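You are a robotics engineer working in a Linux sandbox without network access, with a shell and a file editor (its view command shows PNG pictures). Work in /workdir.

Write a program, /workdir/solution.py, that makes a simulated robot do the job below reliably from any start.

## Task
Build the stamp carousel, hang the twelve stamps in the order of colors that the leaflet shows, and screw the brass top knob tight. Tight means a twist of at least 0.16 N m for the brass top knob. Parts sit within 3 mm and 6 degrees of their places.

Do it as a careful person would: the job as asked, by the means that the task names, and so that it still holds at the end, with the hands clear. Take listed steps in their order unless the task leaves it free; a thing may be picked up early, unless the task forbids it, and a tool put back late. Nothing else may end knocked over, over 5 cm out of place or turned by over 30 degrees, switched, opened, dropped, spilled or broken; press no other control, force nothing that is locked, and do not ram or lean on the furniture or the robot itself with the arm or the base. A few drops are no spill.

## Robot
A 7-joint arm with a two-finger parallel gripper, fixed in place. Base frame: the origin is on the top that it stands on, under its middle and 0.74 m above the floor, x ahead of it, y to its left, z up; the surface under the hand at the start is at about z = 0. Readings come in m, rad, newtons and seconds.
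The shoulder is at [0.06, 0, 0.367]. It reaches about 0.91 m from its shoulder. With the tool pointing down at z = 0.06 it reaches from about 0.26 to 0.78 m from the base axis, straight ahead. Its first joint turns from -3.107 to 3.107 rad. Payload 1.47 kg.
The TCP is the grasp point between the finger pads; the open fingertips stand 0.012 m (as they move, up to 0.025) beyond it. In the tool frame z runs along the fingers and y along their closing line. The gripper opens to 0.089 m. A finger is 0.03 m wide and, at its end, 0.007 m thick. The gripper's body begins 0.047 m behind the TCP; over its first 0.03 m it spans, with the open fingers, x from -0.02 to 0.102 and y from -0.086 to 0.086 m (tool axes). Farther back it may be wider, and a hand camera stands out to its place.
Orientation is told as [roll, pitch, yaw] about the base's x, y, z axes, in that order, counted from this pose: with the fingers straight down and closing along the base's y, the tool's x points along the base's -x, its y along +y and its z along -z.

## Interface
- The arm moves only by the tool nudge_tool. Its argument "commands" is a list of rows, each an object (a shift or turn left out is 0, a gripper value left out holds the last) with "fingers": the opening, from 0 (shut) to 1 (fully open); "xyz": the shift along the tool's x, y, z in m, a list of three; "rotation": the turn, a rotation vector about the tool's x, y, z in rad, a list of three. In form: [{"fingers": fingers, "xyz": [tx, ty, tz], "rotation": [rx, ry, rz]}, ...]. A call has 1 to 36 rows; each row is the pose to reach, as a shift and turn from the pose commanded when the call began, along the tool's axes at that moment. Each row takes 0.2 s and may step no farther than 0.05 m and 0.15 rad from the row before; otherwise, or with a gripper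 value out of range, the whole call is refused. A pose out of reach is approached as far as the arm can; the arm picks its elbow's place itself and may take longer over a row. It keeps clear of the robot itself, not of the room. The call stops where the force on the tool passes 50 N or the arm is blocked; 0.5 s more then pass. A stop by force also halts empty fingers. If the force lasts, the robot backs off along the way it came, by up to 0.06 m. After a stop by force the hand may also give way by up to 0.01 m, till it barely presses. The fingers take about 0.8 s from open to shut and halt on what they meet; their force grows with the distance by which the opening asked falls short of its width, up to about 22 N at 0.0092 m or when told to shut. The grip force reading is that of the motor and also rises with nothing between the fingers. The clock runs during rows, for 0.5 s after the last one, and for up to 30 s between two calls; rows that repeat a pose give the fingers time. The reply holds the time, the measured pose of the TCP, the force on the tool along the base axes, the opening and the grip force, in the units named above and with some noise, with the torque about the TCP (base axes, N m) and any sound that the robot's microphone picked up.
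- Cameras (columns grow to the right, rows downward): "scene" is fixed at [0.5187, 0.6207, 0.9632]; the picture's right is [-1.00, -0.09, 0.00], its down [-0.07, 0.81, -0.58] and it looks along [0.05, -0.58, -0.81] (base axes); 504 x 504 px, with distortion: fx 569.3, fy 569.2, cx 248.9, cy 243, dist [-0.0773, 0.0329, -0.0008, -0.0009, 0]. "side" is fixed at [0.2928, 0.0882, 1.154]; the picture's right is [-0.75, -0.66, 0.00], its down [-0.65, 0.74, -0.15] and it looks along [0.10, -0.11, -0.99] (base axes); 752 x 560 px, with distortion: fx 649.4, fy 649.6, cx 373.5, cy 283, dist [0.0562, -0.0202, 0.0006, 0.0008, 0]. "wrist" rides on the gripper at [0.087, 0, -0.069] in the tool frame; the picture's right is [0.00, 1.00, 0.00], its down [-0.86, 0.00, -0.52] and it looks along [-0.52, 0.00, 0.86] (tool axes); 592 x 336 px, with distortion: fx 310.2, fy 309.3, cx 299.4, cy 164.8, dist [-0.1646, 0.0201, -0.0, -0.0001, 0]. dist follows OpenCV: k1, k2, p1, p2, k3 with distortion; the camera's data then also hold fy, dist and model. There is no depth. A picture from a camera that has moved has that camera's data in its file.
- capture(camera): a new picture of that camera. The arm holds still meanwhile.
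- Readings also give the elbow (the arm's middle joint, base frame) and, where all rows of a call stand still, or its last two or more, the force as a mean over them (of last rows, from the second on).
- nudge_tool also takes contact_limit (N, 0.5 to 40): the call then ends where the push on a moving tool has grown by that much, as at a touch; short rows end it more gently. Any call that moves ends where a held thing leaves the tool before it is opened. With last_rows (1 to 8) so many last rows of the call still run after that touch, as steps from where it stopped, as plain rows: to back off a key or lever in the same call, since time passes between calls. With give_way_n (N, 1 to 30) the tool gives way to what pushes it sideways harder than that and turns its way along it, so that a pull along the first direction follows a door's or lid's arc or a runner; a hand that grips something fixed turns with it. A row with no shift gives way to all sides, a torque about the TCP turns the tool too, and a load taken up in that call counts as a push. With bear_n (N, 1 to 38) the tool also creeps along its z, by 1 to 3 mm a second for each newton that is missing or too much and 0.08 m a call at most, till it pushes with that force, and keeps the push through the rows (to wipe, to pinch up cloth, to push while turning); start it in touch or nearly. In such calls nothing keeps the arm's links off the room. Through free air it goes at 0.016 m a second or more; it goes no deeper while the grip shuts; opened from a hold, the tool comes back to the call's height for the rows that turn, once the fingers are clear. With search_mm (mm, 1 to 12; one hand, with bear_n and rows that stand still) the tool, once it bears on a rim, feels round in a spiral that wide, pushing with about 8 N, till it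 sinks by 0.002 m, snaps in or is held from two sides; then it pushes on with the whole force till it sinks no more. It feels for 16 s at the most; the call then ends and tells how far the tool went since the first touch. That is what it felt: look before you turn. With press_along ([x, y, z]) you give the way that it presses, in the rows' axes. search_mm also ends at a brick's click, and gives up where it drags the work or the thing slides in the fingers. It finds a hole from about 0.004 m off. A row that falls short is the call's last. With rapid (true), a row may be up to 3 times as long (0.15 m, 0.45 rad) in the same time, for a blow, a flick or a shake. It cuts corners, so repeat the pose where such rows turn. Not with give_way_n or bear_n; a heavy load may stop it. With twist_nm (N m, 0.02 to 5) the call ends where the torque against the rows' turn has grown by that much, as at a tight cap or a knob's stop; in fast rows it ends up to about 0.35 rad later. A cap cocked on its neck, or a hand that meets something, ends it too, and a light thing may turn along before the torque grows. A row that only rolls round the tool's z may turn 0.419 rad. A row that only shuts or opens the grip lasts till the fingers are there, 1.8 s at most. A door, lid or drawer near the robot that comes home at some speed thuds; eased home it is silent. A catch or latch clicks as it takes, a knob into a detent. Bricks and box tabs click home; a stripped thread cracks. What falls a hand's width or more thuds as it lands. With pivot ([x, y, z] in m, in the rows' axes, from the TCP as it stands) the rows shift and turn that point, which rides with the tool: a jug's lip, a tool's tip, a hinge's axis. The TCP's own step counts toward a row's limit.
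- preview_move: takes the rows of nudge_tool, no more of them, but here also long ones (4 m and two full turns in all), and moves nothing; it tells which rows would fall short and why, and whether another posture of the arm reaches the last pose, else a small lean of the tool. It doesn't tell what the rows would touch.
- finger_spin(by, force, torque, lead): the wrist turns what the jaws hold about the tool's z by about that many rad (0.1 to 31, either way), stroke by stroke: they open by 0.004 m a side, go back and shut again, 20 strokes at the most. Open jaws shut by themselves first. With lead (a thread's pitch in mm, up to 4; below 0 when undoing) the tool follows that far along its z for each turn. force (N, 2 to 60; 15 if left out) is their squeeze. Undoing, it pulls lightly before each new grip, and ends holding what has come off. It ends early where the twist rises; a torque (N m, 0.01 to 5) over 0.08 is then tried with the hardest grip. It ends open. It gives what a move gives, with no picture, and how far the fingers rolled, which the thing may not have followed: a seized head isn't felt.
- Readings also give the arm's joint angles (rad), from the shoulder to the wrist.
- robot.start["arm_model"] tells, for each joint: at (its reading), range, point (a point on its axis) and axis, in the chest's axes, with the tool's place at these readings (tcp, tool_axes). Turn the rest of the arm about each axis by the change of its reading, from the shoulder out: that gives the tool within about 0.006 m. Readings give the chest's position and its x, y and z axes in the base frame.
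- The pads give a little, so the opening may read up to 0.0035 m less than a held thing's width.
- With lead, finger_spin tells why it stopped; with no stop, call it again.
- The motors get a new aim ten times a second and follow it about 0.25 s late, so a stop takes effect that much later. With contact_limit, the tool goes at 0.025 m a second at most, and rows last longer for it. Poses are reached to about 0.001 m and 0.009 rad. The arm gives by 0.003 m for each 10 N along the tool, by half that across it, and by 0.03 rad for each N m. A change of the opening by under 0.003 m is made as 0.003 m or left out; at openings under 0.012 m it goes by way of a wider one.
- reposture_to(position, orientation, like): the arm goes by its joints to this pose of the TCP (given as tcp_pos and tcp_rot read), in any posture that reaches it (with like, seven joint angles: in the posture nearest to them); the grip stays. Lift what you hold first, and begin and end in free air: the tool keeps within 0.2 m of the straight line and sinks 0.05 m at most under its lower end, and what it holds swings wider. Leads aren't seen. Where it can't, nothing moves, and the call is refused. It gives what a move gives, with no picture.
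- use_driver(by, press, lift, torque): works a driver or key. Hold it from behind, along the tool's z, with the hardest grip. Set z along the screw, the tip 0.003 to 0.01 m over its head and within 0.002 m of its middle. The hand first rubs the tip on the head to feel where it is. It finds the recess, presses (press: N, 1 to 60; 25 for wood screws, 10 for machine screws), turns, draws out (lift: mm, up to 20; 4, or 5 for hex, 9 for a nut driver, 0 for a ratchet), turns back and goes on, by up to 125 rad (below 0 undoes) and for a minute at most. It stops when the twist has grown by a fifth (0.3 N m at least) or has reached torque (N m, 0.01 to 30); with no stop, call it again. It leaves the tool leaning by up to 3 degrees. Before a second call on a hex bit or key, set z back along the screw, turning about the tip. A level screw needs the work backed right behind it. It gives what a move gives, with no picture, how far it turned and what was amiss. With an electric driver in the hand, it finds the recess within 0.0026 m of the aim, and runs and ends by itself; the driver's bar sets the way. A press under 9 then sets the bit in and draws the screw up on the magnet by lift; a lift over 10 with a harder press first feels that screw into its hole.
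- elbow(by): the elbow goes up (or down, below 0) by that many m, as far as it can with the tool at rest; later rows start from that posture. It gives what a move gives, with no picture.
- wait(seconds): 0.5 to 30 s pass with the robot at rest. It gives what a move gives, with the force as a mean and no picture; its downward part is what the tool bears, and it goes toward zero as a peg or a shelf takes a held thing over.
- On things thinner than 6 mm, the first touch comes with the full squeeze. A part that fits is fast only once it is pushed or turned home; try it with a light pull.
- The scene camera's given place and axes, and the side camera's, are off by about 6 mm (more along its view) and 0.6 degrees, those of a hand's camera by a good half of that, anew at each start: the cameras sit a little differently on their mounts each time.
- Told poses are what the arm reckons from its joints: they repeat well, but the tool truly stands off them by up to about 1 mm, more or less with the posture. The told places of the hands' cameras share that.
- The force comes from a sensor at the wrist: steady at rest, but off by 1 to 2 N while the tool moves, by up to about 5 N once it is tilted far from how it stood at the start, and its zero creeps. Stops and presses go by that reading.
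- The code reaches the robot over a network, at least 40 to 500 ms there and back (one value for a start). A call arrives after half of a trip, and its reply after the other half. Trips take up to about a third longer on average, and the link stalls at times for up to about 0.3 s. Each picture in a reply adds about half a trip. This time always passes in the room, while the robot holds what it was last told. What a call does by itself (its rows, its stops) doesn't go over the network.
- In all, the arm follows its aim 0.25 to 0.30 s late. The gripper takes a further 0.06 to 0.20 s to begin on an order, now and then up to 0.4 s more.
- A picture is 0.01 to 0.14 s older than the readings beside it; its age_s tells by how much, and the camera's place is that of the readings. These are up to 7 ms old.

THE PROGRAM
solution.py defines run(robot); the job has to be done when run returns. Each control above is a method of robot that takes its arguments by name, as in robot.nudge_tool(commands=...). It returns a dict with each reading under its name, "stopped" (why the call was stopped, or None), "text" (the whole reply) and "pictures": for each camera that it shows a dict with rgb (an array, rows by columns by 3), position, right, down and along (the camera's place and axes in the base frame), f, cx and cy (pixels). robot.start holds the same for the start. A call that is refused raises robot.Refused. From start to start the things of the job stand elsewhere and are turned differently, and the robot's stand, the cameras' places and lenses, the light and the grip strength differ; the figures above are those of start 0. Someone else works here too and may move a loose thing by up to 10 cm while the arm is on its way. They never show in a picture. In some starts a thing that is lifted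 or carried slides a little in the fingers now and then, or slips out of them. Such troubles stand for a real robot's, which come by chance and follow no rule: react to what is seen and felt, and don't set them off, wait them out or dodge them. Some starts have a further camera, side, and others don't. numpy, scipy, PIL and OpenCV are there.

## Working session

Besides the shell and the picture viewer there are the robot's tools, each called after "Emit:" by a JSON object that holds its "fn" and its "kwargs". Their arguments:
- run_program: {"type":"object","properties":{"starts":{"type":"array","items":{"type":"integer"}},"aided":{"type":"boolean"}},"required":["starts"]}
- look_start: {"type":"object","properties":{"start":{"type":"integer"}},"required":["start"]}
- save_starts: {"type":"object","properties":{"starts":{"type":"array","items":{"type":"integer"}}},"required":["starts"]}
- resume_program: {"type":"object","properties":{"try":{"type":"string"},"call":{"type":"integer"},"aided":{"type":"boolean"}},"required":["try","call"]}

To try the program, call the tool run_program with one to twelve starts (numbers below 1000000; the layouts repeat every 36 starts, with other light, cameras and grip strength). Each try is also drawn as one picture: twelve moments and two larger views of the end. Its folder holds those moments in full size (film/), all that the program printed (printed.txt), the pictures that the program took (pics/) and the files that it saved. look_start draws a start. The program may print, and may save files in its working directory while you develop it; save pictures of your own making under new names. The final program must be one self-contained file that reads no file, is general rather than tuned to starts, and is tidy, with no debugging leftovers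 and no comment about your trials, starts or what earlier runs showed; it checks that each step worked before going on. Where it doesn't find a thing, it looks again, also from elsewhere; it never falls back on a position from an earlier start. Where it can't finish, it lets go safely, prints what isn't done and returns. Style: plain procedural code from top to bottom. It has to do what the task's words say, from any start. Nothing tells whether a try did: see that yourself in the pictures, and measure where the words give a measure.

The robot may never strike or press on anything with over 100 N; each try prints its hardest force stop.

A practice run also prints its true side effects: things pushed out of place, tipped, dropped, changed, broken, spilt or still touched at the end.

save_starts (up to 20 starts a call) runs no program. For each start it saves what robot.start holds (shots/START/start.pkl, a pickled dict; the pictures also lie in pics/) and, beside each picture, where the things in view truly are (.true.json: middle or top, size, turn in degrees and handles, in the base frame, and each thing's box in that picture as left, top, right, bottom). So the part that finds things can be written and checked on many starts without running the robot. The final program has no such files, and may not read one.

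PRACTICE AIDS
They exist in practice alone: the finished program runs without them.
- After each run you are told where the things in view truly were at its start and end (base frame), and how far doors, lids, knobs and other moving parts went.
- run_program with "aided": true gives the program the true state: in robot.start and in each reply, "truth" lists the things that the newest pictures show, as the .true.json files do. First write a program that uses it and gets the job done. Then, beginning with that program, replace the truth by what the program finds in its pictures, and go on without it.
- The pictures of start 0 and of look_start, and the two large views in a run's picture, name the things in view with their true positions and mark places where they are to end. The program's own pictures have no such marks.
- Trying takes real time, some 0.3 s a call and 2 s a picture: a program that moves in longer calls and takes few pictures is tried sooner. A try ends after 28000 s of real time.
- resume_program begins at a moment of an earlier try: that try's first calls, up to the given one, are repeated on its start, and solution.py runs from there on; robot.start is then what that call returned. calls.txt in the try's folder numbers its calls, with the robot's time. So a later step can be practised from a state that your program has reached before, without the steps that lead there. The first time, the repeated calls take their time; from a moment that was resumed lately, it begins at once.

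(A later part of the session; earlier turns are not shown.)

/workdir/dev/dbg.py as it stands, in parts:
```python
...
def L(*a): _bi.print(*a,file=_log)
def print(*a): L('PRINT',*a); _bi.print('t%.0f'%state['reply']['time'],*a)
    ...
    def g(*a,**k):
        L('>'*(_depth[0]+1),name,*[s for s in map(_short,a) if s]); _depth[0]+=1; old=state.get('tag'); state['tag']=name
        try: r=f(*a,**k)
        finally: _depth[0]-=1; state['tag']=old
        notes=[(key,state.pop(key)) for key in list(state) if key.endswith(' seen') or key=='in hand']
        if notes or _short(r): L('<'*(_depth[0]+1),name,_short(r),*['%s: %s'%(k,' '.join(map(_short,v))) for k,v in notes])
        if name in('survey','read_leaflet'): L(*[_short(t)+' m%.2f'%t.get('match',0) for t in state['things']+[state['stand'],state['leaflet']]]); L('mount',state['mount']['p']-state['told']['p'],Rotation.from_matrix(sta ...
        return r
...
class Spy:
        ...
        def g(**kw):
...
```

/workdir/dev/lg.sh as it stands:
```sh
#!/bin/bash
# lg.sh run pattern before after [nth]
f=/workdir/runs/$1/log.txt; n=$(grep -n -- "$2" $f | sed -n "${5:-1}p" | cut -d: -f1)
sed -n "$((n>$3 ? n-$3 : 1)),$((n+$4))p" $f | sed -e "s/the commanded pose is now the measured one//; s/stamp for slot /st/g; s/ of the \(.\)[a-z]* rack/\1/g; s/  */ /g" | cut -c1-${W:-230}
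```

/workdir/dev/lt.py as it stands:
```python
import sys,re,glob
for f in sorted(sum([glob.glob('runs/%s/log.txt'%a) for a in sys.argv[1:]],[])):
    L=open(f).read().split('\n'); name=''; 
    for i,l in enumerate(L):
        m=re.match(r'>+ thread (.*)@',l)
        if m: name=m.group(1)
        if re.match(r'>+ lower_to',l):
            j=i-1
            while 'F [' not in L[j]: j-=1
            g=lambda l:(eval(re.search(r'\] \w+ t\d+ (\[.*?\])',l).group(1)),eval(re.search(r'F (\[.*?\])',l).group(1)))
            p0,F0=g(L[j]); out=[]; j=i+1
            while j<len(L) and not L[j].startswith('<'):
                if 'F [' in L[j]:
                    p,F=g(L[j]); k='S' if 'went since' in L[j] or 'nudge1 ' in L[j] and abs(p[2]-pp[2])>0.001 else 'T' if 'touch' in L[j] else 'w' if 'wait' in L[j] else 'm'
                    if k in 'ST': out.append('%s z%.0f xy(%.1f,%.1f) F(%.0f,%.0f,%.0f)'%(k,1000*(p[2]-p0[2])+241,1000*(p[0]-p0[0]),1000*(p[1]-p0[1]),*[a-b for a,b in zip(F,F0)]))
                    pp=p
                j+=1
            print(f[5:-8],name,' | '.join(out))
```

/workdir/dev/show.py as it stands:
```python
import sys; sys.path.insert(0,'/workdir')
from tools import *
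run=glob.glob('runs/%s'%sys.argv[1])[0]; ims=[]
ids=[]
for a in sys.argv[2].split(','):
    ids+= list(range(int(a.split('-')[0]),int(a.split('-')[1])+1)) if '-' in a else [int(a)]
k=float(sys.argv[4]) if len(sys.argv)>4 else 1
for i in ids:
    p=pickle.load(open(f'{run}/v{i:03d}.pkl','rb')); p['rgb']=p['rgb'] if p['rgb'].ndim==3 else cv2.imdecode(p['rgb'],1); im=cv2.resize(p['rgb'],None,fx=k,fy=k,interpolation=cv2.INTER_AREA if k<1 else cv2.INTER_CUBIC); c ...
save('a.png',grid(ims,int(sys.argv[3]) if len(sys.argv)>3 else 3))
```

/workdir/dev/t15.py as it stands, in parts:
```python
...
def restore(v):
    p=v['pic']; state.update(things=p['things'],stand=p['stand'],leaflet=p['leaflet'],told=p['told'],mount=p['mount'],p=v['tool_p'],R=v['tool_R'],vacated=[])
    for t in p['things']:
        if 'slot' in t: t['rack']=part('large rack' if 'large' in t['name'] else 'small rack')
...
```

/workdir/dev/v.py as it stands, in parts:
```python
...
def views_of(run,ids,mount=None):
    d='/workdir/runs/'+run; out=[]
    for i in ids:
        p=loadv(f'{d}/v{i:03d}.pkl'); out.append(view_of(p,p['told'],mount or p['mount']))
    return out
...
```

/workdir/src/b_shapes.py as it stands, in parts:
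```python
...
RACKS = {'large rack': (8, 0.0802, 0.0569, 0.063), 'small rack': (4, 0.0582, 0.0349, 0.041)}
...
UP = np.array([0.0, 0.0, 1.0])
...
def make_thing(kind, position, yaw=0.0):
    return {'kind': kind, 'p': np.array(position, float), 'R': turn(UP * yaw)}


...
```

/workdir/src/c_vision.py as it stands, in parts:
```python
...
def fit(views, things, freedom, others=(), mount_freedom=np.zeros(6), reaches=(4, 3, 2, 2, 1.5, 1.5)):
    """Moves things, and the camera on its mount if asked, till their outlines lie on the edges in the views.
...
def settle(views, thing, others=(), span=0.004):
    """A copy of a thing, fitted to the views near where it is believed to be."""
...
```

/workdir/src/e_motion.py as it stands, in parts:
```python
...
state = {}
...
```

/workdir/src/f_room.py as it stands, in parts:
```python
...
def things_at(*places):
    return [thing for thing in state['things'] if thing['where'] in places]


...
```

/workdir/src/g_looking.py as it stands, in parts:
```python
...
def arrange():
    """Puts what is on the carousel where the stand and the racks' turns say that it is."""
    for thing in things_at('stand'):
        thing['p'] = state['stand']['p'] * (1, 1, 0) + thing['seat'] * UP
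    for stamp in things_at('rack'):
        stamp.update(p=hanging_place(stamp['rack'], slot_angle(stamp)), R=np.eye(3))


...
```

```bash
cd /workdir && W=215 dev/lg.sh 015_start1 'thread large rack' 14 62 | grep -v '^>' | cut -c1-215
```

```text
< thread seat seen: -0.0001 0.0010
 [41] nudge1 t130 [0.4539, -0.3401, 0.0712] [0.0, -0.63, -2.14] F [0.8, 0.3, 0.0] w 0.0307 q [-0.8, 0.7, 0.3, 1.9, -1.1, 1.0, -0.7]
 [42] nudge6 t132 [0.4719, -0.3094, 0.1197] [0.0, -0.63, -2.14] F [0.6, 0.3, 0.4] w 0.0307 q [-0.8, 0.6, 0.4, 1.9, -1.0, 1.0, -0.7]
 [43] nudge7 t134 [0.4496, -0.3329, 0.3073] [0.0, -0.05, -1.84] F [0.2, 0.5, -0.1] w 0.0887 q [-1.2, 0.2, 0.6, 1.9, -0.2, 1.0, -1.9]
 [44] picture v015 wrist 
 [45] nudge12 t137 [0.4657, -0.3529, 0.308] [0.0, -0.06, 3.04] F [-0.2, 0.4, -0.2] w 0.0887 q [-1.1, 0.3, 0.4, 1.7, -0.2, 1.2, -0.5]
 [46] picture v016 wrist 
<< measure_rod on seat seen: 0.8986 [0.0004 0.0006 0. ] rod seen: 0.9165 0.9130 [-0. -0. 0.] [ 0.4455 -0.3516 0. ]
< is_on_its_seat True
< is_on_its_seat False
<<< plan_grasp {'cost': 0.498, 'yaw': -1.071, 'lean': 0.58, 'opening': 0.046, 'room': 0.031}
 [47] nudge19 t142 [0.7449, -0.3188, 0.0993] [0.0, -0.58, -1.07] F [-0.1, 0.0, 0.0] w 0.0461 q [-0.6, 1.1, 0.4, 1.2, -1.2, 0.7, -1.7]
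 [48] picture v017 wrist 
 [49] nudge16 t146 [0.7655, -0.3552, 0.0388] [-0.0, -0.58, -1.07] F [-0.1, 0.9, 0.3] w 0.0461 q [-0.6, 1.4, 0.3, 0.8, -1.1, 0.7, -1.9]
 [50] nudge1 t148 [0.7655, -0.3553, 0.0387] [-0.0, -0.58, -1.07] F [-0.1, 0.7, 0.6] w 0.0281 q [-0.6, 1.4, 0.3, 0.8, -1.1, 0.7, -1.9]
 [51] picture v018 wrist true-held large stamp rack world [ 0.0012 -0.0015 0.0001] tool [-0.0016 0.0004 0.001 ] {'size': [0.159, 0.159, 0.02], 'yaw': 175.0, 'tilt': 0, 'foot_top_z': [0.004, 0.024]}
<<< check_slide part seen: 0.9078 [-0.001 -0.0003 0.0006] in hand: 0.6955 0.6487 [-0.4 2. ] 0.0082
 [52] nudge6 t150 [0.7656, -0.3554, 0.1028] [-0.0, -0.58, -1.07] F [0.5, 0.5, -2.4] w 0.0281 q [-0.6, 1.3, 0.4, 0.9, -1.1, 0.8, -1.9]
 [53] nudge17 t154 [0.4462, -0.1259, 0.0603] [0.0, -0.58, -1.93] F [0.5, 0.6, -2.1] w 0.0281 q [-0.4, 0.5, 0.4, 2.3, -1.1, 0.9, -0.4]
 [54] nudge12 t156 [0.4459, -0.1255, 0.0346] [0.0, -0.58, -1.93] F [0.6, 0.6, -2.4] w 0.0281 q [-0.5, 0.6, 0.4, 2.2, -1.1, 0.9, -0.4] stopped in row 10: touch
 [55] nudge1 t158 [0.4463, -0.1245, 0.0347] [0.0, -0.58, -1.93] F [0.5, 0.4, 0.0] w 0.0383 q [-0.5, 0.6, 0.4, 2.2, -1.1, 0.9, -0.4]
 [56] nudge6 t159 [0.4577, -0.0937, 0.0849] [0.0, -0.58, -1.93] F [0.6, 0.1, -0.4] w 0.0383 q [-0.4, 0.5, 0.4, 2.2, -1.0, 1.0, -0.4]
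<<< plan_grasp {'cost': 0.227, 'yaw': -1.982, 'lean': 0.58, 'opening': 0.046, 'room': 0.025}
 [57] nudge3 t161 [0.4629, -0.0885, 0.0936] [-0.0, -0.58, -1.98] F [0.6, 0.3, 0.1] w 0.0455 q [-0.4, 0.5, 0.4, 2.2, -0.9, 1.0, -0.4]
 [58] picture v019 wrist 
 [59] nudge17 t166 [0.4446, -0.1306, 0.0323] [-0.0, -0.58, -1.98] F [0.4, 0.5, 0.2] w 0.0455 q [-0.4, 0.6, 0.3, 2.2, -1.1, 0.9, -0.4] stopped in row 17: touch
 [60] nudge1 t167 [0.4449, -0.1298, 0.0331] [0.0, -0.58, -1.98] F [0.1, 1.3, 3.4] w 0.0281 q [-0.4, 0.6, 0.3, 2.2, -1.1, 0.9, -0.4]
 [61] picture v020 wrist true-held large stamp rack world [0.0017 0.005 0.0031] tool [ 0.0027 -0.0005 -0.0055] {'size': [0.159, 0.159, 0.02], 'yaw': 125.0, 'tilt': 0, 'foot_top_z': [0.0, 0.02]}
<<< check_slide part seen: 0.6373 [0. 0. 0.] in hand: 0.1696 0.4989 [-1.2 -5.5] -0.0202
 [62] nudge6 t170 [0.4438, -0.1299, 0.0968] [0.0, -0.58, -1.98] F [0.2, 0.1, -2.3] w 0.0281 q [-0.5, 0.4, 0.4, 2.3, -1.0, 0.9, -0.5]
 [63] nudge8 t172 [0.314, -0.1285, 0.243] [0.0, -0.56, -2.14] F [0.5, 0.4, -2.3] w 0.0281 q [-0.5, -0.4, 0.4, 2.7, -0.4, 1.1, -0.9]
 [64] picture v021 wrist true-held large stamp rack world [0.0034 0.0046 0.0034] tool [ 0.003 0.0004 -0.0059] {'size': [0.159, 0.159, 0.02], 'yaw': 116.0, 'tilt': 1, 'foot_top_z': [0.208, 0.232]}
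<< has_stayed stand seen: 0.7722 [ 0.0006 -0.0019 0. ]
<< check_slide in hand: 0.4471 0.5057 [-1.2 -1.6] -0.0105
 [65] nudge12 t175 [0.45, -0.3449, 0.2846] [0.0, -0.58, -2.14] F [0.6, 0.4, -2.1] w 0.0281 q [-0.7, 0.2, 0.2, 1.9, -0.7, 1.1, -1.1]
 [66] nudge1 t176 [0.4509, -0.3442, 0.275] [0.0, -0.58, -2.14] F [0.2, -0.4, -2.8] w 0.0281 q [-0.7, 0.3, 0.3, 1.9, -0.7, 1.1, -1.1]
 [67] nudge36 t178 [0.4503, -0.3452, 0.2619] [0.0, -0.58, -2.14] F [0.4, -0.1, -2.4] w 0.0281 q [-0.7, 0.3, 0.3, 2.0, -0.7, 1.1, -1.1] stopped in row 5: touch
 [68] nudge1 t195 [0.4608, -0.3364, 0.2519] [-0.0, -0.58, -2.14] F [3.3, 2.0, 2.6] w 0.0281 q [-0.7, 0.3, 0.3, 1.9, -0.7, 1.1, -1.1] the tool went since the first touch: [0.0095, 0.0086, -0.0073]
 [69] wait0 t196 [0.4608, -0.3364, 0.2519] [-0.0, -0.58, -2.14] F [3.3, 2.0, 2.8] w 0.0281 q [-0.7, 0.3, 0.3, 1.9, -0.7, 1.1, -1.1]
 [70] nudge1 t197 [0.4609, -0.3364, 0.2518] [-0.0, -0.58, -2.14] F [1.6, 1.9, 3.5] w 0.0281 q [-0.7, 0.3, 0.2, 1.9, -0.7, 1.1, -1.1]
 [71] nudge31 t199 [0.4609, -0.3355, 0.2508] [-0.01, -0.58, -2.14] F [1.8, 2.0, 0.4] w 0.0281 q [-0.7, 0.3, 0.2, 1.9, -0.7, 1.1, -1.1] stopped in row 3: touch
 [72] nudge25 t204 [0.4606, -0.3357, 0.251] [-0.0, -0.58, -2.14] F [1.8, 4.1, 3.1] w 0.0281 q [-0.7, 0.3, 0.2, 1.9, -0.7, 1.1, -1.1]
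 [73] wait0 t205 [0.4606, -0.3357, 0.251] [-0.0, -0.58, -2.14] F [1.5, 4.1, 3.0] w 0.0281 q [-0.7, 0.3, 0.2, 1.9, -0.7, 1.1, -1.1]
 [74] nudge1 t206 [0.4606, -0.3355, 0.2509] [-0.0, -0.58, -2.14] F [0.9, 1.9, 3.0] w 0.0281 q [-0.7, 0.3, 0.2, 1.9, -0.7, 1.1, -1.0]
 [75] nudge31 t208 [0.4612, -0.3345, 0.2505] [-0.0, -0.58, -2.14] F [1.2, 2.1, -0.4] w 0.0281 q [-0.7, 0.3, 0.2, 1.9, -0.7, 1.1, -1.1] stopped in row 3: touch
 [76] nudge1 t225 [0.4636, -0.3344, 0.2477] [0.0, -0.59, -2.14] F [0.8, 4.3, 5.3] w 0.0281 q [-0.7, 0.3, 0.2, 1.9, -0.8, 1.1, -1.0] the tool went since the first touch: [0.0026, 0.0003, -0.0029]
 [77] wait0 t226 [0.4636, -0.3344, 0.2477] [0.0, -0.59, -2.14] F [0.7, 4.4, 5.5] w 0.0281 q [-0.7, 0.3, 0.2, 1.9, -0.8, 1.1, -1.0]
 [78] nudge1 t227 [0.464, -0.3333, 0.2474] [0.0, -0.59, -2.14] F [0.6, 4.4, 4.3] w 0.0281 q [-0.7, 0.3, 0.2, 1.9, -0.8, 1.1, -1.0]
 [79] nudge31 t228 [0.4637, -0.3329, 0.2482] [0.0, -0.59, -2.14] F [1.8, 3.0, 1.8] w 0.0281 q [-0.7, 0.3, 0.2, 1.9, -0.7, 1.1, -1.0] stopped in row 3: touch
 [80] nudge25 t234 [0.4637, -0.3331, 0.2482] [-0.0, -0.59, -2.14] F [1.6, 3.9, 3.2] w 0.0281 q [-0.7, 0.3, 0.2, 1.9, -0.7, 1.1, -1.0]
 [81] wait0 t235 [0.4637, -0.3331, 0.2482] [-0.0, -0.59, -2.14] F [1.7, 3.8, 3.0] w 0.0281 q [-0.7, 0.3, 0.2, 1.9, -0.7, 1.1, -1.0]
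 [82] nudge1 t236 [0.4637, -0.333, 0.2482] [0.0, -0.59, -2.14] F [1.7, 3.2, 3.1] w 0.0281 q [-0.7, 0.3, 0.2, 1.9, -0.7, 1.1, -1.0]
 [83] nudge31 t237 [0.4641, -0.3329, 0.248] [-0.0, -0.59, -2.14] F [1.2, 2.0, 0.3] w 0.0281 q [-0.7, 0.3, 0.2, 1.9, -0.7, 1.1, -1.0] stopped in row 3: touch
 [84] nudge1 t254 [0.4689, -0.334, 0.2452] [-0.0, -0.59, -2.11] F [0.9, 4.0, 5.0] w 0.0281 q [-0.7, 0.3, 0.2, 1.9, -0.8, 1.1, -1.1] the tool went since the first touch: [0.0046, -0.0011, -0.0029]
 [85] wait0 t255 [0.4689, -0.3339, 0.2452] [-0.0, -0.59, -2.11] F [1.0, 4.3, 4.6] w 0.0281 q [-0.7, 0.3, 0.2, 1.9, -0.8, 1.1, -1.1]
 [86] nudge1 t256 [0.469, -0.3328, 0.2449] [-0.0, -0.59, -2.11] F [0.2, 4.1, 5.0] w 0.0281 q [-0.7, 0.3, 0.2, 1.9, -0.8, 1.1, -1.1]
 [87] nudge30 t257 [0.4693, -0.3316, 0.2455] [-0.0, -0.59, -2.11] F [2.1, 3.7, 1.4] w 0.0281 q [-0.7, 0.3, 0.2, 1.9, -0.8, 1.1, -1.0] stopped in row 3: touch
 [88] nudge25 t263 [0.469, -0.3323, 0.246] [-0.0, -0.58, -2.11] F [2.0, 3.9, 3.3] w 0.0281 q [-0.7, 0.3, 0.2, 1.9, -0.7, 1.1, -1.1]
 [89] wait0 t264 [0.469, -0.3323, 0.246] [-0.0, -0.58, -2.11] F [1.8, 3.9, 3.4] w 0.0281 q [-0.7, 0.3, 0.2, 1.9, -0.7, 1.1, -1.1]
```

```bash
cd /workdir && W=200 dev/lg.sh 015_start1 "didn't go down" 12 10 | cut -c1-200; W=200 dev/lg.sh 015_start1 'upper arm' 7 1 | cut -c1-200; python dev/show.py 015_start1 25,26,27 3 0.7
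```

```text
 [100] nudge15 t301 [0.4473, -0.1223, 0.0631] [-0.0, -0.58, -1.93] F [0.8, -0.5, -2.2] w 0.0281 q [-0.4, 0.5, 0.3, 2.3, -1.0, 0.9, -0.4]
 [101] nudge12 t303 [0.4469, -0.1237, 0.0331] [-0.0, -0.58, -1.93] F [0.6, -0.4, -2.1] w 0.0275 q [-0.3, 0.6, 0.2, 2.2, -1.1, 0.8, -0.4] stopped in row 10: touch
>>> release table
 [102] nudge1 t304 [0.447, -0.1237, 0.0331] [-0.0, -0.58, -1.93] F [0.6, -0.6, 0.5] w 0.0391 q [-0.3, 0.6, 0.2, 2.2, -1.1, 0.8, -0.4]
 [103] nudge6 t306 [0.4589, -0.0926, 0.0837] [0.0, -0.58, -1.93] F [0.6, 0.1, 0.3] w 0.0391 q [-0.3, 0.5, 0.3, 2.2, -0.9, 0.9, -0.5]
<<< release seat seen: 0.1328 0.0277
>> measure_rod
 [104] nudge10 t309 [0.4499, -0.3326, 0.3077] [-0.0, -0.06, -1.84] F [0.1, -0.1, 0.4] w 0.0887 q [-0.9, 0.1, 0.2, 1.9, -0.1, 1.1, -1.9]
 [105] picture v022 wrist 
 [106] nudge12 t312 [0.4652, -0.352, 0.3068] [-0.0, -0.05, 3.04] F [-0.2, 0.0, 0.6] w 0.0887 q [-0.8, 0.3, 0.1, 1.7, -0.1, 1.2, -0.6]
 [107] picture v023 wrist 
<< measure_rod rod seen: 0.8990 0.8931 [-0.0001 -0. 0. ] [ 0.4441 -0.3516 0. ]
PRINT Trying again: the large rack didn't go down to its seat.
> is_on_its_seat large rack@[ 0.4436 -0.132 -0.003 ]
< is_on_its_seat False
> thread large rack@[ 0.4436 -0.132 -0.003 ]
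>> pick large rack@[ 0.4436 -0.132 -0.003 ]
>>> plan_grasp large rack@[ 0.4436 -0.132 -0.003 ]
<<< plan_grasp {'cost': 0.213, 'yaw': -1.982, 'lean': 0.58, 'opening': 0.046, 'room': 0.025}
 [108] nudge13 t316 [0.4615, -0.0879, 0.093] [-0.0, -0.58, -1.98] F [0.4, -0.2, 0.9] w 0.0461 q [-0.3, 0.5, 0.3, 2.2, -0.9, 1.0, -0.5]
 [109] picture v024 wrist 
 [110] nudge16 t320 [0.4462, -0.1265, 0.0308] [-0.0, -0.58, -1.98] F [0.6, -0.1, 0.6] w 0.0461 q [-0.3, 0.6, 0.2, 2.2, -1.0, 0.8, -0.4]
 [111] nudge1 t322 [0.4461, -0.1264, 0.0307] [-0.0, -0.58, -1.98] F [0.7, -0.1, 0.7] w 0.0 q [-0.3, 0.6, 0.2, 2.2, -1.0, 0.8, -0.4]
 [194] nudge9 t440 [0.068, 0.2035, 0.2772] [0.0, -0.06, -1.2] F [0.2, 0.3, 0.4] w 0.0887 q [1.0, -1.1, 0.5, 2.9, 0.4, 1.3, -0.8]
 [195] picture v064 wrist 
 [196] nudge3 t441 [0.0673, 0.2378, 0.2093] [-0.0, -0.31, -1.3] F [0.5, -0.2, 0.1] w 0.0887 q [0.7, -0.6, 0.9, 2.7, 0.3, 1.1, -0.6]
 [197] picture v065 wrist 
 [198] nudge1 t443 [0.067, 0.2376, 0.2359] [-0.0, -0.3, -1.3] F [0.5, -0.2, 0.6] w 0.0887 q [0.8, -0.6, 0.8, 2.7, 0.3, 1.2, -0.6]
>>>> restore_posture
 [199] repos0 t445 [0.067, 0.2373, 0.2358] [-0.0, -0.3, -1.29] F [0.3, 0.3, 0.3] w 0.0887 q [1.9, -0.4, -0.3, 2.7, -0.2, 1.2, -0.1]
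 [200] nudge26 t452 [0.169, -0.1862, 0.2347] [0.0, -0.1, 2.31] F [0.1, -0.4, 0.3] w 0.0887 q [0.1, -1.4, -1.0, 2.8, -0.9, 1.6, 0.7] the upper arm leant on something, up to 66 N hardest press of base, 
PRINT Trying again: the arm was stopped on its way: stopped in row 23: the arm was blocked (upper arm on something outside); .
```

```bash
cd /workdir && cat > dev/ps.py <<'E'
import sys,re,glob,collections
import numpy as np
D=collections.defaultdict(list)
for f in sorted(glob.glob('runs/015*/log.txt')):
    name='';tr=None
    for l in open(f):
        m=re.match(r'>+ pick (.*)@',l)
        if m: name=m.group(1).split(' for')[0]
        if 'picture v' in l:
            m=re.search(r'tool \[(.*?)\]',l); tr=np.array(m.group(1).split(),float)*1000 if m else None
        m=re.search(r'part seen: (\S+) \[(.*?)\]',l)
        if m and tr is not None and abs(tr).max()<4: D[name].append(np.r_[np.array(m.group(2).split(),float)*1000,tr])
for k,v in D.items():
    v=np.array(v); print(k,len(v),'seen x mean/sd %.2f %.2f'%(v[:,0].mean(),v[:,0].std()),'true x %.2f %.2f'%(v[:,3].mean(),v[:,3].std()),'true-seen %.2f %.2f'%((v[:,3]-v[:,0]).mean(),(v[:,3]-v[:,0]).std()),'true y %.2f %.2f'%(v[:,4].mean(),v[:,4].std()),'true z %.2f %.2f'%(v[:,5].mean(),v[:,5].std()))
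E
python dev/ps.py; python dev/lt.py '015*' | grep -v 'start1 large' | awk '{k=$2; n[k]++; if ($0 ~ /S z2[0-9][0-9]/) s[k]++; if ($0 ~ /\|/) b[k]++} END {for (k in n) print k,n[k],"bind",b[k],"stuck-top",s[k]}' ; grep -h 'seat seen' runs/015*/log.txt | grep thread | awk '{print $5,$6}' | sort -n | awk '{a[NR]=$1; if($2>0.003) print "aside",$0} END {print a[1],a[2],a[int(NR/2)],a[NR-3],a[NR-2],a[NR-1],a[NR]}'; grep -ho 'on seat seen: [0-9.]*' runs/015*/log.txt | awk '{print $4}' | sort -n | head -8 | tr '\n' ' '; echo; grep -ho 'stand seen: .*' runs/015*/log.txt | sort -k3 -n | head -5;  grep -ho 'head seen: .*' runs/015*/log.txt | sort -k3 -n | head -8; grep -ho 'head seen: .*' runs/015*/log.txt | awk '{print $NF}' | sort -n | tail -5 | tr '\n' ' '; grep -c take_hung runs/015*/log.txt | tr '\n' ' '
```

```text
long sleeve 24 seen x mean/sd -0.39 0.45 true x -0.10 0.87 true-seen 0.29 0.97 true y -0.10 0.41 true z -0.19 0.65
large rack 12 seen x mean/sd -0.62 0.52 true x 0.08 0.86 true-seen 0.71 0.76 true y 0.18 0.47 true z -0.18 0.59
stamp 119 seen x mean/sd -0.06 0.35 true x -0.26 0.95 true-seen -0.20 1.00 true y 0.01 0.65 true z -0.49 0.46
small rack 11 seen x mean/sd -0.85 0.38 true x 0.00 1.02 true-seen 0.85 1.04 true y -0.07 0.34 true z -0.12 0.66
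dish 6 bind 2 stuck-top 
small 11 bind 4 stuck-top 
large 11 bind 8 stuck-top 1
short 6 bind 5 stuck-top 
long 23 bind 19 stuck-top 
knob 6 bind 1 stuck-top 1
aside -0.0027 0.0062
aside -0.0026 0.0081
aside -0.0003 0.0058
aside -0.0002 0.0033
aside -0.0001 0.0046
-0.0027 -0.0026 -0.0002 0.0003 0.0006 0.0013 0.0037
0.4068 0.4657 0.4671 0.4824 0.4859 0.5463 0.5604 0.5897 
stand seen: 0.5176 [-0.0003 -0.0021  0.    ]
stand seen: 0.5287 [-0.0008 -0.0025  0.    ]
stand seen: 0.5411 [ 0.0005 -0.      0.    ]
stand seen: 0.5647 [0.0012 0.0006 0.    ]
stand seen: 0.5856 [-0.0025 -0.0003  0.    ]
head seen: 0.1852 [ 0.0024 -0.006   0.    ] 0.6848
head seen: 0.1996 [0.0059 0.0043 0.    ] 0.6540
head seen: 0.2151 [ 0.0103 -0.0015  0.    ] 0.5794
head seen: 0.2227 [0.0023 0.0061 0.    ] 0.6513
head seen: 0.2290 [0.0061 0.0053 0.    ] 0.6898
head seen: 0.2311 [0.0063 0.0046 0.    ] 0.6635
head seen: 0.2729 [0.0055 0.0052 0.    ] 0.6892
head seen: 0.2787 [ 0.0077 -0.0065  0.    ] 0.0479
0.6635 0.6751 0.6848 0.6892 0.6898 runs/015_start0/log.txt:1 runs/015_start1/log.txt:0 runs/015_start11/log.txt:1 runs/015_start12/log.txt:1 runs/015_start13/log.txt:0 runs/015_start2/log.txt:0 runs/015_start24/log.txt:7 runs/015_start3/log.txt:0 runs/015_start4/log.txt:0 runs/015_start5/log.txt:0 runs/015_start7/log.txt:5 runs/015_start8/log.txt:2 
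```

```bash
cd /workdir && for s in 24 7 11 12; do echo == $s; grep -n 'head seen\|take_hung\|on seat seen: 0.[0-5]\|picture' runs/015_start$s/log.txt | awk '/picture/{p=$4; next} /take_hung/{printf " ->TAKE"; next} /on seat/{printf "\n%s %s", p, $0; next} {split($0,a,"head seen: "); split(a[2],b," "); gsub(/[\[\]]/," ",a[2]); split(a[2],c," "); if (c[1]<0.7 || c[2]^2+c[3]^2>0.0015^2 || f) {printf "\n%s m%.2f r%.1f t%.1f c%.2f", p, c[1],c[2]*1000,c[3]*1000,c[5]} }' | cut -c1-130; echo; done; grep -h 'on seat seen: 0.[0-5]' -B9 runs/015*/log.txt | grep '> is_on' | cut -c1-50; for d in runs/015*/; do python - $d <<'E'
import sys,re
q=[eval(m) for m in re.findall(r' q (\[.*?\])',open(sys.argv[1]+'log.txt').read().split('hunt')[0])]
print(sys.argv[1][9:],'minJ2',min(a[1] for a in q),'maxJ3',max(abs(a[2]) for a in q),end='; ')
E
done
```

```text
== 24

v030 m0.89 r1.5 t0.7 c0.08
v046 m0.87 r1.8 t0.9 c0.19
v050 m0.94 r1.9 t0.1 c0.10
v054 m0.88 r1.9 t-0.1 c0.09 ->TAKE ->TAKE ->TAKE ->TAKE ->TAKE ->TAKE
v073 572:<< measure_rod  on seat seen: 0.5604 [-0.0001  0.0004  0.    ] rod seen: 0.7581 0.7998 [-0.0004  0.0003  0.    ] [0.4029 
v083 m0.91 r-2.2 t-1.2 c0.09
v087 m0.60 r0.8 t0.4 c0.07
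v095 m0.91 r-1.3 t-1.1 c0.05 ->TAKE
v107 850:<< measure_rod  on seat seen: 0.4068 [-0.0006  0.0013  0.    ] rod seen: 0.5225 0.8253 [-0.0001  0.0002  0.    ] [0.4028 

== 7

v085 m0.95 r-2.0 t0.3 c0.02
v089 m0.86 r-1.4 t-1.3 c0.11 ->TAKE
v095 m0.74 r-1.9 t-1.2 c0.14 ->TAKE ->TAKE ->TAKE
v102 m0.73 r-2.0 t0.5 c0.08 ->TAKE
v113 864:<< measure_rod  on seat seen: 0.4657 [0.001  0.0003 0.    ] rod seen: 0.5491 0.8122 [-0.0002  0.0001  0.    ] [ 0.4764 -0

== 11

v046 m0.90 r1.6 t-0.3 c0.08 ->TAKE
v094 690:<< measure_rod  on seat seen: 0.5897 [-0.001   0.0004  0.    ] rod seen: 0.7362 0.7747 [-0.0001 -0.0002  0.    ] [0.3153 
v099 728:<< measure_rod  on seat seen: 0.4859 [-0.0003  0.0009  0.    ] rod seen: 0.6126 0.9569 [-0.     -0.0003  0.    ] [0.3158 

== 12

v038 m0.93 r1.6 t0.1 c0.14
v054 m0.93 r-0.9 t-1.5 c0.17 ->TAKE
v093 707:<< measure_rod  on seat seen: 0.4824 [-0.001  -0.0003  0.    ] rod seen: 0.4844 0.8500 [-0.0006 -0.0004  0.    ] [0.3111 

> is_on_its_seat short sleeve@[0.3159 0.3234 0.161
> is_on_its_seat dish@[0.315  0.3227 0.1867]
> is_on_its_seat dish@[0.3089 0.4227 0.1868]
> is_on_its_seat dish@[ 0.3151 -0.3351  0.1868]
> is_on_its_seat dish@[0.4032 0.0371 0.1863]
> is_on_its_seat dish@[0.415  0.0207 0.1865]
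> is_on_its_seat dish@[ 0.4764 -0.0385  0.1865]
start0/ minJ2 -0.5 maxJ3 1.1; start1/ minJ2 -0.4 maxJ3 0.6; start11/ minJ2 -0.4 maxJ3 0.8; start12/ minJ2 -0.5 maxJ3 0.8; start13/ minJ2 -0.4 maxJ3 0.7; start2/ minJ2 -0.7 maxJ3 1.2; start24/ minJ2 -0.7 maxJ3 1.3; start3/ minJ2 -0.5 maxJ3 0.9; start4/ minJ2 -0.4 maxJ3 1.0; start5/ minJ2 -0.5 maxJ3 1.2; start7/ minJ2 -0.7 maxJ3 1.1; start8/ minJ2 -0.7 maxJ3 1.4; 
```

```bash
cd /workdir && python dev/show.py 015_start0 90,87 2 1.0; cp view/a.png view/b.png; python dev/show.py 015_start7 105,106 2 1.0; python - <<'E'
import cv2,numpy as np
cv2.imwrite('/workdir/view/a.png',np.vstack([cv2.imread('/workdir/view/b.png'),cv2.imread('/workdir/view/a.png')]))
E
```

```text
(no output)
```

View /workdir/view/a.png

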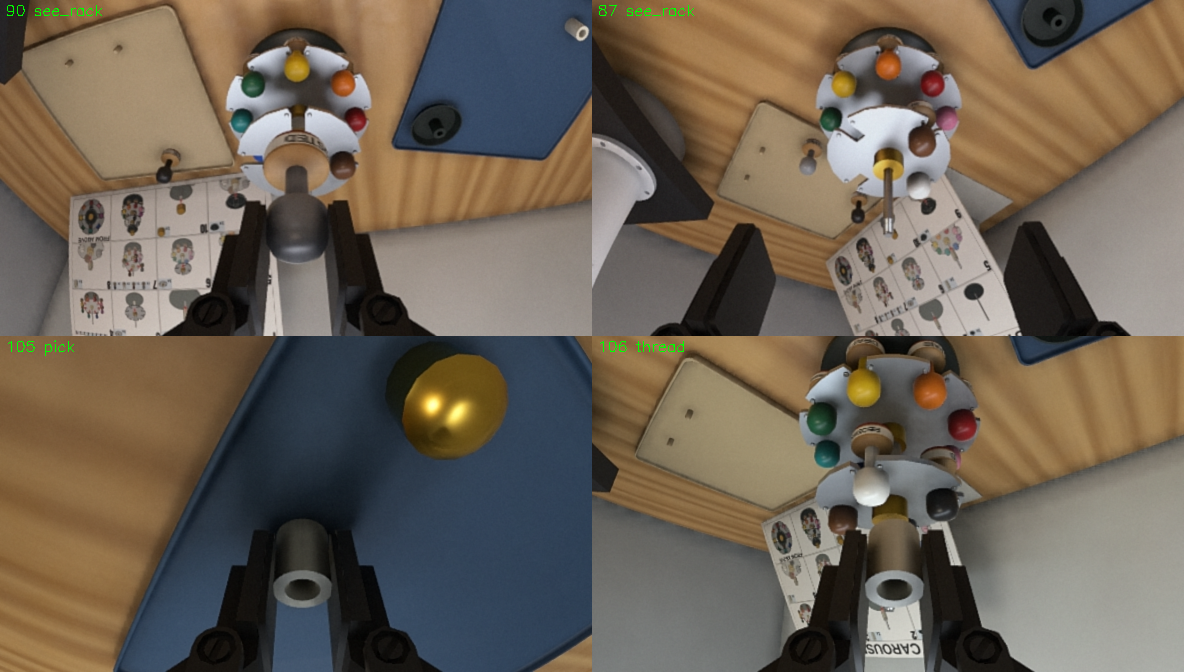

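```bash
cd /workdir && python dev/lt.py '015*' | grep -v 'start1 large' | python -c "
import sys,re
for l in sys.stdin:
    xy=[(float(a),float(b)) for a,b in re.findall(r'xy\((.*?),(.*?)\)',l)]
    if xy and max(a*a+b*b for a,b in xy)>9: print(l[4:260].strip())
"; cd dev; cat > t24.py <<'E'
from t15 import *
import re,collections
D=collections.defaultdict(list)
SEAT=[('long sleeve',.022),('large rack',.072),('long sleeve',.092),('small rack',.142),('short sleeve',.162),('dish',.188)]
for s in (2,5,7,11,12,24,0,13):
    run='015_start%d'%s; L=open('runs/%s/log.txt'%run).read().split('\n'); k=0
    for i,l in enumerate(L):
        if 'on seat seen' in l and '< is_on_its_seat True' in L[i+1]:
            ids=[int(m) for m in re.findall(r'picture v(\d+)','\n'.join(L[max(0,i-8):i]))][-2:]
            vs=views_of(run,ids); restore(vs[-1]); st=state['stand']
            st['p']=np.array(re.findall(r'\[(.*?)\]',l)[-1].split(),float); arrange()
            out=[]
            for j in (k,k+1):
                if j>5: continue
                t=make_thing(SEAT[j][0],st['p']+SEAT[j][1]*UP); oth=things_at('stand','rack')+([prev] if j>k else [])
                f=settle(vs,t,oth,0.008); 
                if t['kind'] in RACKS: g=settle(vs,t,oth,0.001)
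                else: g=dict(t); fit(vs,[g],np.array([.0005,.0005,.0005,0,0,0]),oth,reaches=(2,1.5,1.5))
                D[SEAT[j],j==k].append((f['match'],g['match'])); prev=f
            k+=1
for key,v in sorted(D.items(),key=lambda a:a[0][0][1]): v=np.array(v); print(key,'search',np.sort(v[:,0]).round(2),'fixed',np.sort(v[:,1]).round(2))
E
python t24.py
```

```text
start12 dish T z227 xy(0.0,0.4) F(0,0,0) | S z188 xy(-2.5,-1.9) F(5,6,6)
start2 large rack T z228 xy(-1.1,-0.5) F(-0,0,0) | S z150 xy(-5.2,-3.3) F(0,0,-0) | T z98 xy(-4.6,-3.3) F(0,0,-0) | T z98 xy(-4.9,-2.7) F(0,-1,1) | S z71 xy(-4.5,-1.7) F(0,0,0)
start2 knob T z228 xy(-0.5,0.3) F(-1,2,-0) | S z226 xy(-6.1,0.6) F(5,-3,3)
start5 long sleeve T z230 xy(-0.4,-0.1) F(-0,1,0) | S z153 xy(-1.5,2.8) F(0,1,0) | T z93 xy(-1.3,3.1) F(-0,0,1)
start7 long sleeve T z230 xy(-0.2,-0.2) F(0,0,1) | S z150 xy(0.7,-3.6) F(-0,0,-0) | T z58 xy(0.8,-3.7) F(0,-1,-0) | T z23 xy(0.9,-3.9) F(-0,-1,1)
start7 large rack T z228 xy(0.6,-0.7) F(0,-0,0) | S z216 xy(1.5,-6.7) F(1,-1,-0) | T z216 xy(1.5,-6.6) F(0,0,-0) | T z212 xy(1.4,-6.9) F(0,-0,-0) | T z72 xy(1.8,-7.3) F(-0,0,-0)
(('long sleeve', 0.022), True) search [0.83 0.84 0.84 0.85 0.86 0.87 0.88 0.88] fixed [0.83 0.84 0.84 0.85 0.85 0.87 0.88 0.88]
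(('large rack', 0.072), False) search [0.12 0.12 0.13 0.13 0.14 0.14 0.14 0.15] fixed [0.1  0.11 0.12 0.12 0.13 0.13 0.14 0.14]
(('large rack', 0.072), True) search [0.7  0.85 0.86 0.88 0.88 0.88 0.89 0.9 ] fixed [0.7  0.85 0.86 0.88 0.88 0.88 0.89 0.9 ]
(('long sleeve', 0.092), False) search [0.18 0.19 0.19 0.19 0.2  0.2  0.21 0.24] fixed [0.01 0.02 0.02 0.03 0.03 0.03 0.03 0.04]
(('long sleeve', 0.092), True) search [0.56 0.65 0.66 0.66 0.66 0.69 0.69 0.7 ] fixed [0.54 0.62 0.62 0.63 0.65 0.65 0.66 0.71]
(('small rack', 0.142), False) search [0.12 0.12 0.12 0.13 0.14 0.15 0.15 0.15] fixed [0.09 0.1  0.11 0.11 0.12 0.12 0.12 0.14]
(('small rack', 0.142), True) search [0.73 0.74 0.74 0.76 0.77 0.79 0.8  0.81] fixed [0.73 0.74 0.74 0.76 0.77 0.79 0.8  0.81]
(('short sleeve', 0.162), False) search [0.19 0.2  0.2  0.21 0.21 0.23 0.24 0.24] fixed [0.02 0.03 0.04 0.04 0.04 0.05 0.06 0.06]
(('short sleeve', 0.162), True) search [0.59 0.61 0.61 0.64 0.7  0.74] fixed [0.62 0.64 0.64 0.7  0.72 0.72]
(('dish', 0.188), False) search [0.12 0.12 0.12 0.13 0.13 0.14] fixed [0.09 0.1  0.1  0.1  0.11 0.12]
(('dish', 0.188), True) search [0.4  0.43 0.47 0.48 0.48 0.54] fixed [0.5  0.55 0.67 0.67 0.77 0.77]
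```

```bash
cd /workdir && for s in 7 2; do echo == $s; awk '/> thread long/{n++} n==1' runs/015_start$s/log.txt | awk '/> insert_stamp/{exit} {print}' | grep 'true-held\|rod seen\|seat seen\|stand seen\|went since\|touch\|plan_grasp {' | sed -e "s/{'size.*'tilt'/tilt/; s/, 'foot.*//; s/ q \[.*\] stopped.*//; s/ q \[.*\] the tool/ /; s/  */ /g" | cut -c1-170; grep -m1 'rod seen' runs/015_start$s/log.txt; grep -m1 '^mount' runs/015_start$s/log.txt; done
```

```text
== 7
<<< plan_grasp {'cost': 0.296, 'yaw': -1.694, 'lean': 0.73, 'opening': 0.038, 'room': 0.026}
 [30] picture v013 wrist true-held long sleeve world [0.0008 0.0031 0.0002] tool [ 0.0022 0.0005 -0.0023] tilt: 1
 [33] picture v014 wrist true-held long sleeve world [0.0003 0.002 0.0005] tool [ 0.0014 0.0005 -0.0015] tilt: 10
<< has_stayed stand seen: 0.9061 [ 0.0006 -0.0031 0. ]
 [35] picture v015 wrist true-held long sleeve world [0.001 0.0009 0.0017] tool [ 0.0004 0.0012 -0.0018] tilt: 38
 [37] picture v016 wrist true-held long sleeve world [0.002 0.0002 0.0018] tool [ 0.0017 0.0009 -0.002 ] tilt: 38
<< measure_rod rod seen: 0.8432 0.8448 [-0. -0. 0.] [ 0.4752 -0.0389 0. ]
 [41] nudge36 t126 [0.4738, -0.0218, 0.2764] [-0.0, -0.73, -1.49] F [0.1, -0.1, 0.9] w 0.0195
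 [42] nudge1 t136 [0.4747, -0.0252, 0.1968] [0.01, -0.75, -1.5] F [-0.2, -0.2, -0.4] w 0.0195 went since the first touch: [0.0006, -0.0036, -0.0798]
 [45] nudge28 t144 [0.4748, -0.0253, 0.1045] [0.02, -0.74, -1.5] F [0.5, -1.6, -0.5] w 0.0195
 [49] nudge4 t154 [0.4749, -0.0255, 0.0696] [0.01, -0.75, -1.5] F [-0.3, -0.9, 0.8] w 0.0195
< thread seat seen: -0.0001 0.0046
<< measure_rod on seat seen: 0.8765 [0.0005 0.0004 0. ] rod seen: 0.8682 0.8602 [-0.0001 -0.0001 0. ] [ 0.4752 -0.039 0. ]
<<< plan_grasp {'cost': 0.498, 'yaw': -0.31, 'lean': 0.58, 'opening': 0.046, 'room': 0.031}
 [60] picture v020 wrist true-held large stamp rack world [-0.0014 0.0014 0.0001] tool [ 0.0014 0.0009 -0.0011] tilt: 0
 [63] nudge12 t185 [0.3176, 0.1224, 0.0339] [0.0, -0.58, -1.18] F [-0.1, -0.4, -2.6] w 0.0281
<<< plan_grasp {'cost': 0.229, 'yaw': -1.078, 'lean': 0.58, 'opening': 0.046, 'room': 0.025}
 [68] nudge17 t194 [0.3208, 0.1206, 0.0326] [0.0, -0.58, -1.08] F [0.4, -0.3, 0.4] w 0.0455
 [70] picture v022 wrist true-held large stamp rack world [-0.0029 0.0058 0.0031] tool [ 0.0037 0.0002 -0.0061] tilt: 0
 [73] picture v023 wrist true-held large stamp rack world [0.0005 0.0067 0.004 ] tool [ 0.0035 0.0011 -0.0069] tilt: 1
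<< has_stayed stand seen: 0.6494 [ 0.0016 -0.0024 0. ]
 [77] nudge36 t210 [0.4746, -0.0308, 0.2622] [-0.0, -0.57, -1.49] F [0.3, -0.7, -2.3] w 0.0268
 [78] nudge1 t216 [0.4755, -0.0368, 0.2503] [0.0, -0.6, -1.5] F [0.7, -1.1, -2.8] w 0.0268
 [81] nudge31 t220 [0.4755, -0.0367, 0.2506] [0.0, -0.6, -1.5] F [0.0, -0.5, -2.4] w 0.0268
 [85] nudge30 t229 [0.4754, -0.037, 0.2464] [0.0, -0.6, -1.5] F [0.1, -0.7, -2.8] w 0.0268
 [89] nudge20 t242 [0.4758, -0.0374, 0.1059] [0.0, -0.6, -1.5] F [-0.1, 0.0, -2.7] w 0.0268
< thread seat seen: -0.0026 0.0081
<< measure_rod on seat seen: 0.8778 [ 0.0004 -0.0004 0. ] rod seen: 0.8831 0.8082 [0.0004 0.0007 0. ] [ 0.4761 -0.0386 0. ]
<< measure_rod  rod seen: 0.8884 0.8901 [0. 0. 0.] [ 0.4756 -0.0386  0.    ]
mount [-0.009  -0.001   0.0093] [0.0013 0.0001 0.0012]
== 2
<<< plan_grasp {'cost': 0.204, 'yaw': -2.602, 'lean': 0.58, 'opening': 0.038, 'room': 0.016}
 [30] picture v013 wrist true-held long sleeve world [-0.0005 0.0004 0.0002] tool [-0.0003 -0.0006 -0. ] tilt: 1
 [33] picture v014 wrist true-held long sleeve world [-0.0004 0. 0.0006] tool [-0.0005 -0.0003 -0.0004] tilt: 2
<< has_stayed stand seen: 0.8947 [-0.0008 -0.0014 0. ]
 [36] nudge36 t124 [0.3239, -0.3254, 0.2181] [0.0, -0.58, -2.32] F [-0.3, 1.1, -0.1] w 0.02
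 [40] nudge23 t138 [0.3242, -0.3256, 0.0713] [0.0, -0.58, -2.32] F [-0.7, 0.9, 0.8] w 0.02
< thread seat seen: -0.0002 0.0008
<< measure_rod on seat seen: 0.8443 [0.0006 0.0002 0. ] rod seen: 0.8949 0.8884 [-0.0001 -0. 0. ] [ 0.3146 -0.3365 0. ]
<<< plan_grasp {'cost': 0.589, 'yaw': -0.869, 'lean': 0.58, 'opening': 0.046, 'room': 0.031}
 [51] picture v018 wrist true-held large stamp rack world [-0.0003 0.0012 0.0001] tool [ 0.0008 0.0005 -0.0007] tilt: 0
 [54] nudge12 t168 [0.3841, -0.1191, 0.0356] [0.0, -0.57, -1.98] F [0.1, 0.3, -2.3] w 0.0272
<<< plan_grasp {'cost': 0.227, 'yaw': -2.022, 'lean': 0.58, 'opening': 0.046, 'room': 0.025}
 [59] nudge17 t177 [0.3839, -0.1249, 0.0321] [-0.0, -0.58, -2.02] F [0.2, 0.0, 0.5] w 0.0456
 [61] picture v020 wrist true-held large stamp rack world [0.0029 0.0063 0.0031] tool [ 0.0041 -0.0001 -0.0064] tilt: 0
 [64] picture v021 wrist true-held large stamp rack world [0.0048 0.0046 0.0034] tool [ 0.0038 0.0004 -0.0064] tilt: 1
<< has_stayed stand seen: 0.7893 [ 0.0003 -0.0012 0. ]
 [69] nudge36 t192 [0.3192, -0.3318, 0.2623] [-0.0, -0.58, -2.33] F [0.0, 0.3, -2.2] w 0.0272
 [70] nudge1 t203 [0.3151, -0.3346, 0.1842] [0.0, -0.59, -2.33] F [0.1, 0.6, -2.3] w 0.0272 went since the first touch: [-0.0045, -0.0034, -0.0781]
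 [73] nudge18 t209 [0.3157, -0.3346, 0.1325] [-0.0, -0.58, -2.33] F [0.2, 0.3, -2.4] w 0.0272
 [77] nudge7 t218 [0.3154, -0.334, 0.1321] [-0.0, -0.59, -2.33] F [0.5, -0.5, -1.6] w 0.0272
 [78] nudge1 t231 [0.3158, -0.333, 0.1052] [0.02, -0.62, -2.33] F [0.2, 0.3, -2.0] w 0.0272
< thread seat seen: -0.0027 0.0062
<< measure_rod on seat seen: 0.6963 [0.0009 0.0008 0. ] rod seen: 0.7518 0.7827 [ 0.0002 -0.0001 0. ] [ 0.3157 -0.3359 0. ]
<< measure_rod  rod seen: 0.8985 0.8974 [-0.  0.  0.] [ 0.3147 -0.3363  0.    ]
mount [ 0.0019  0.0021 -0.0012] [-0.0005 -0.0006 -0.0052]
```

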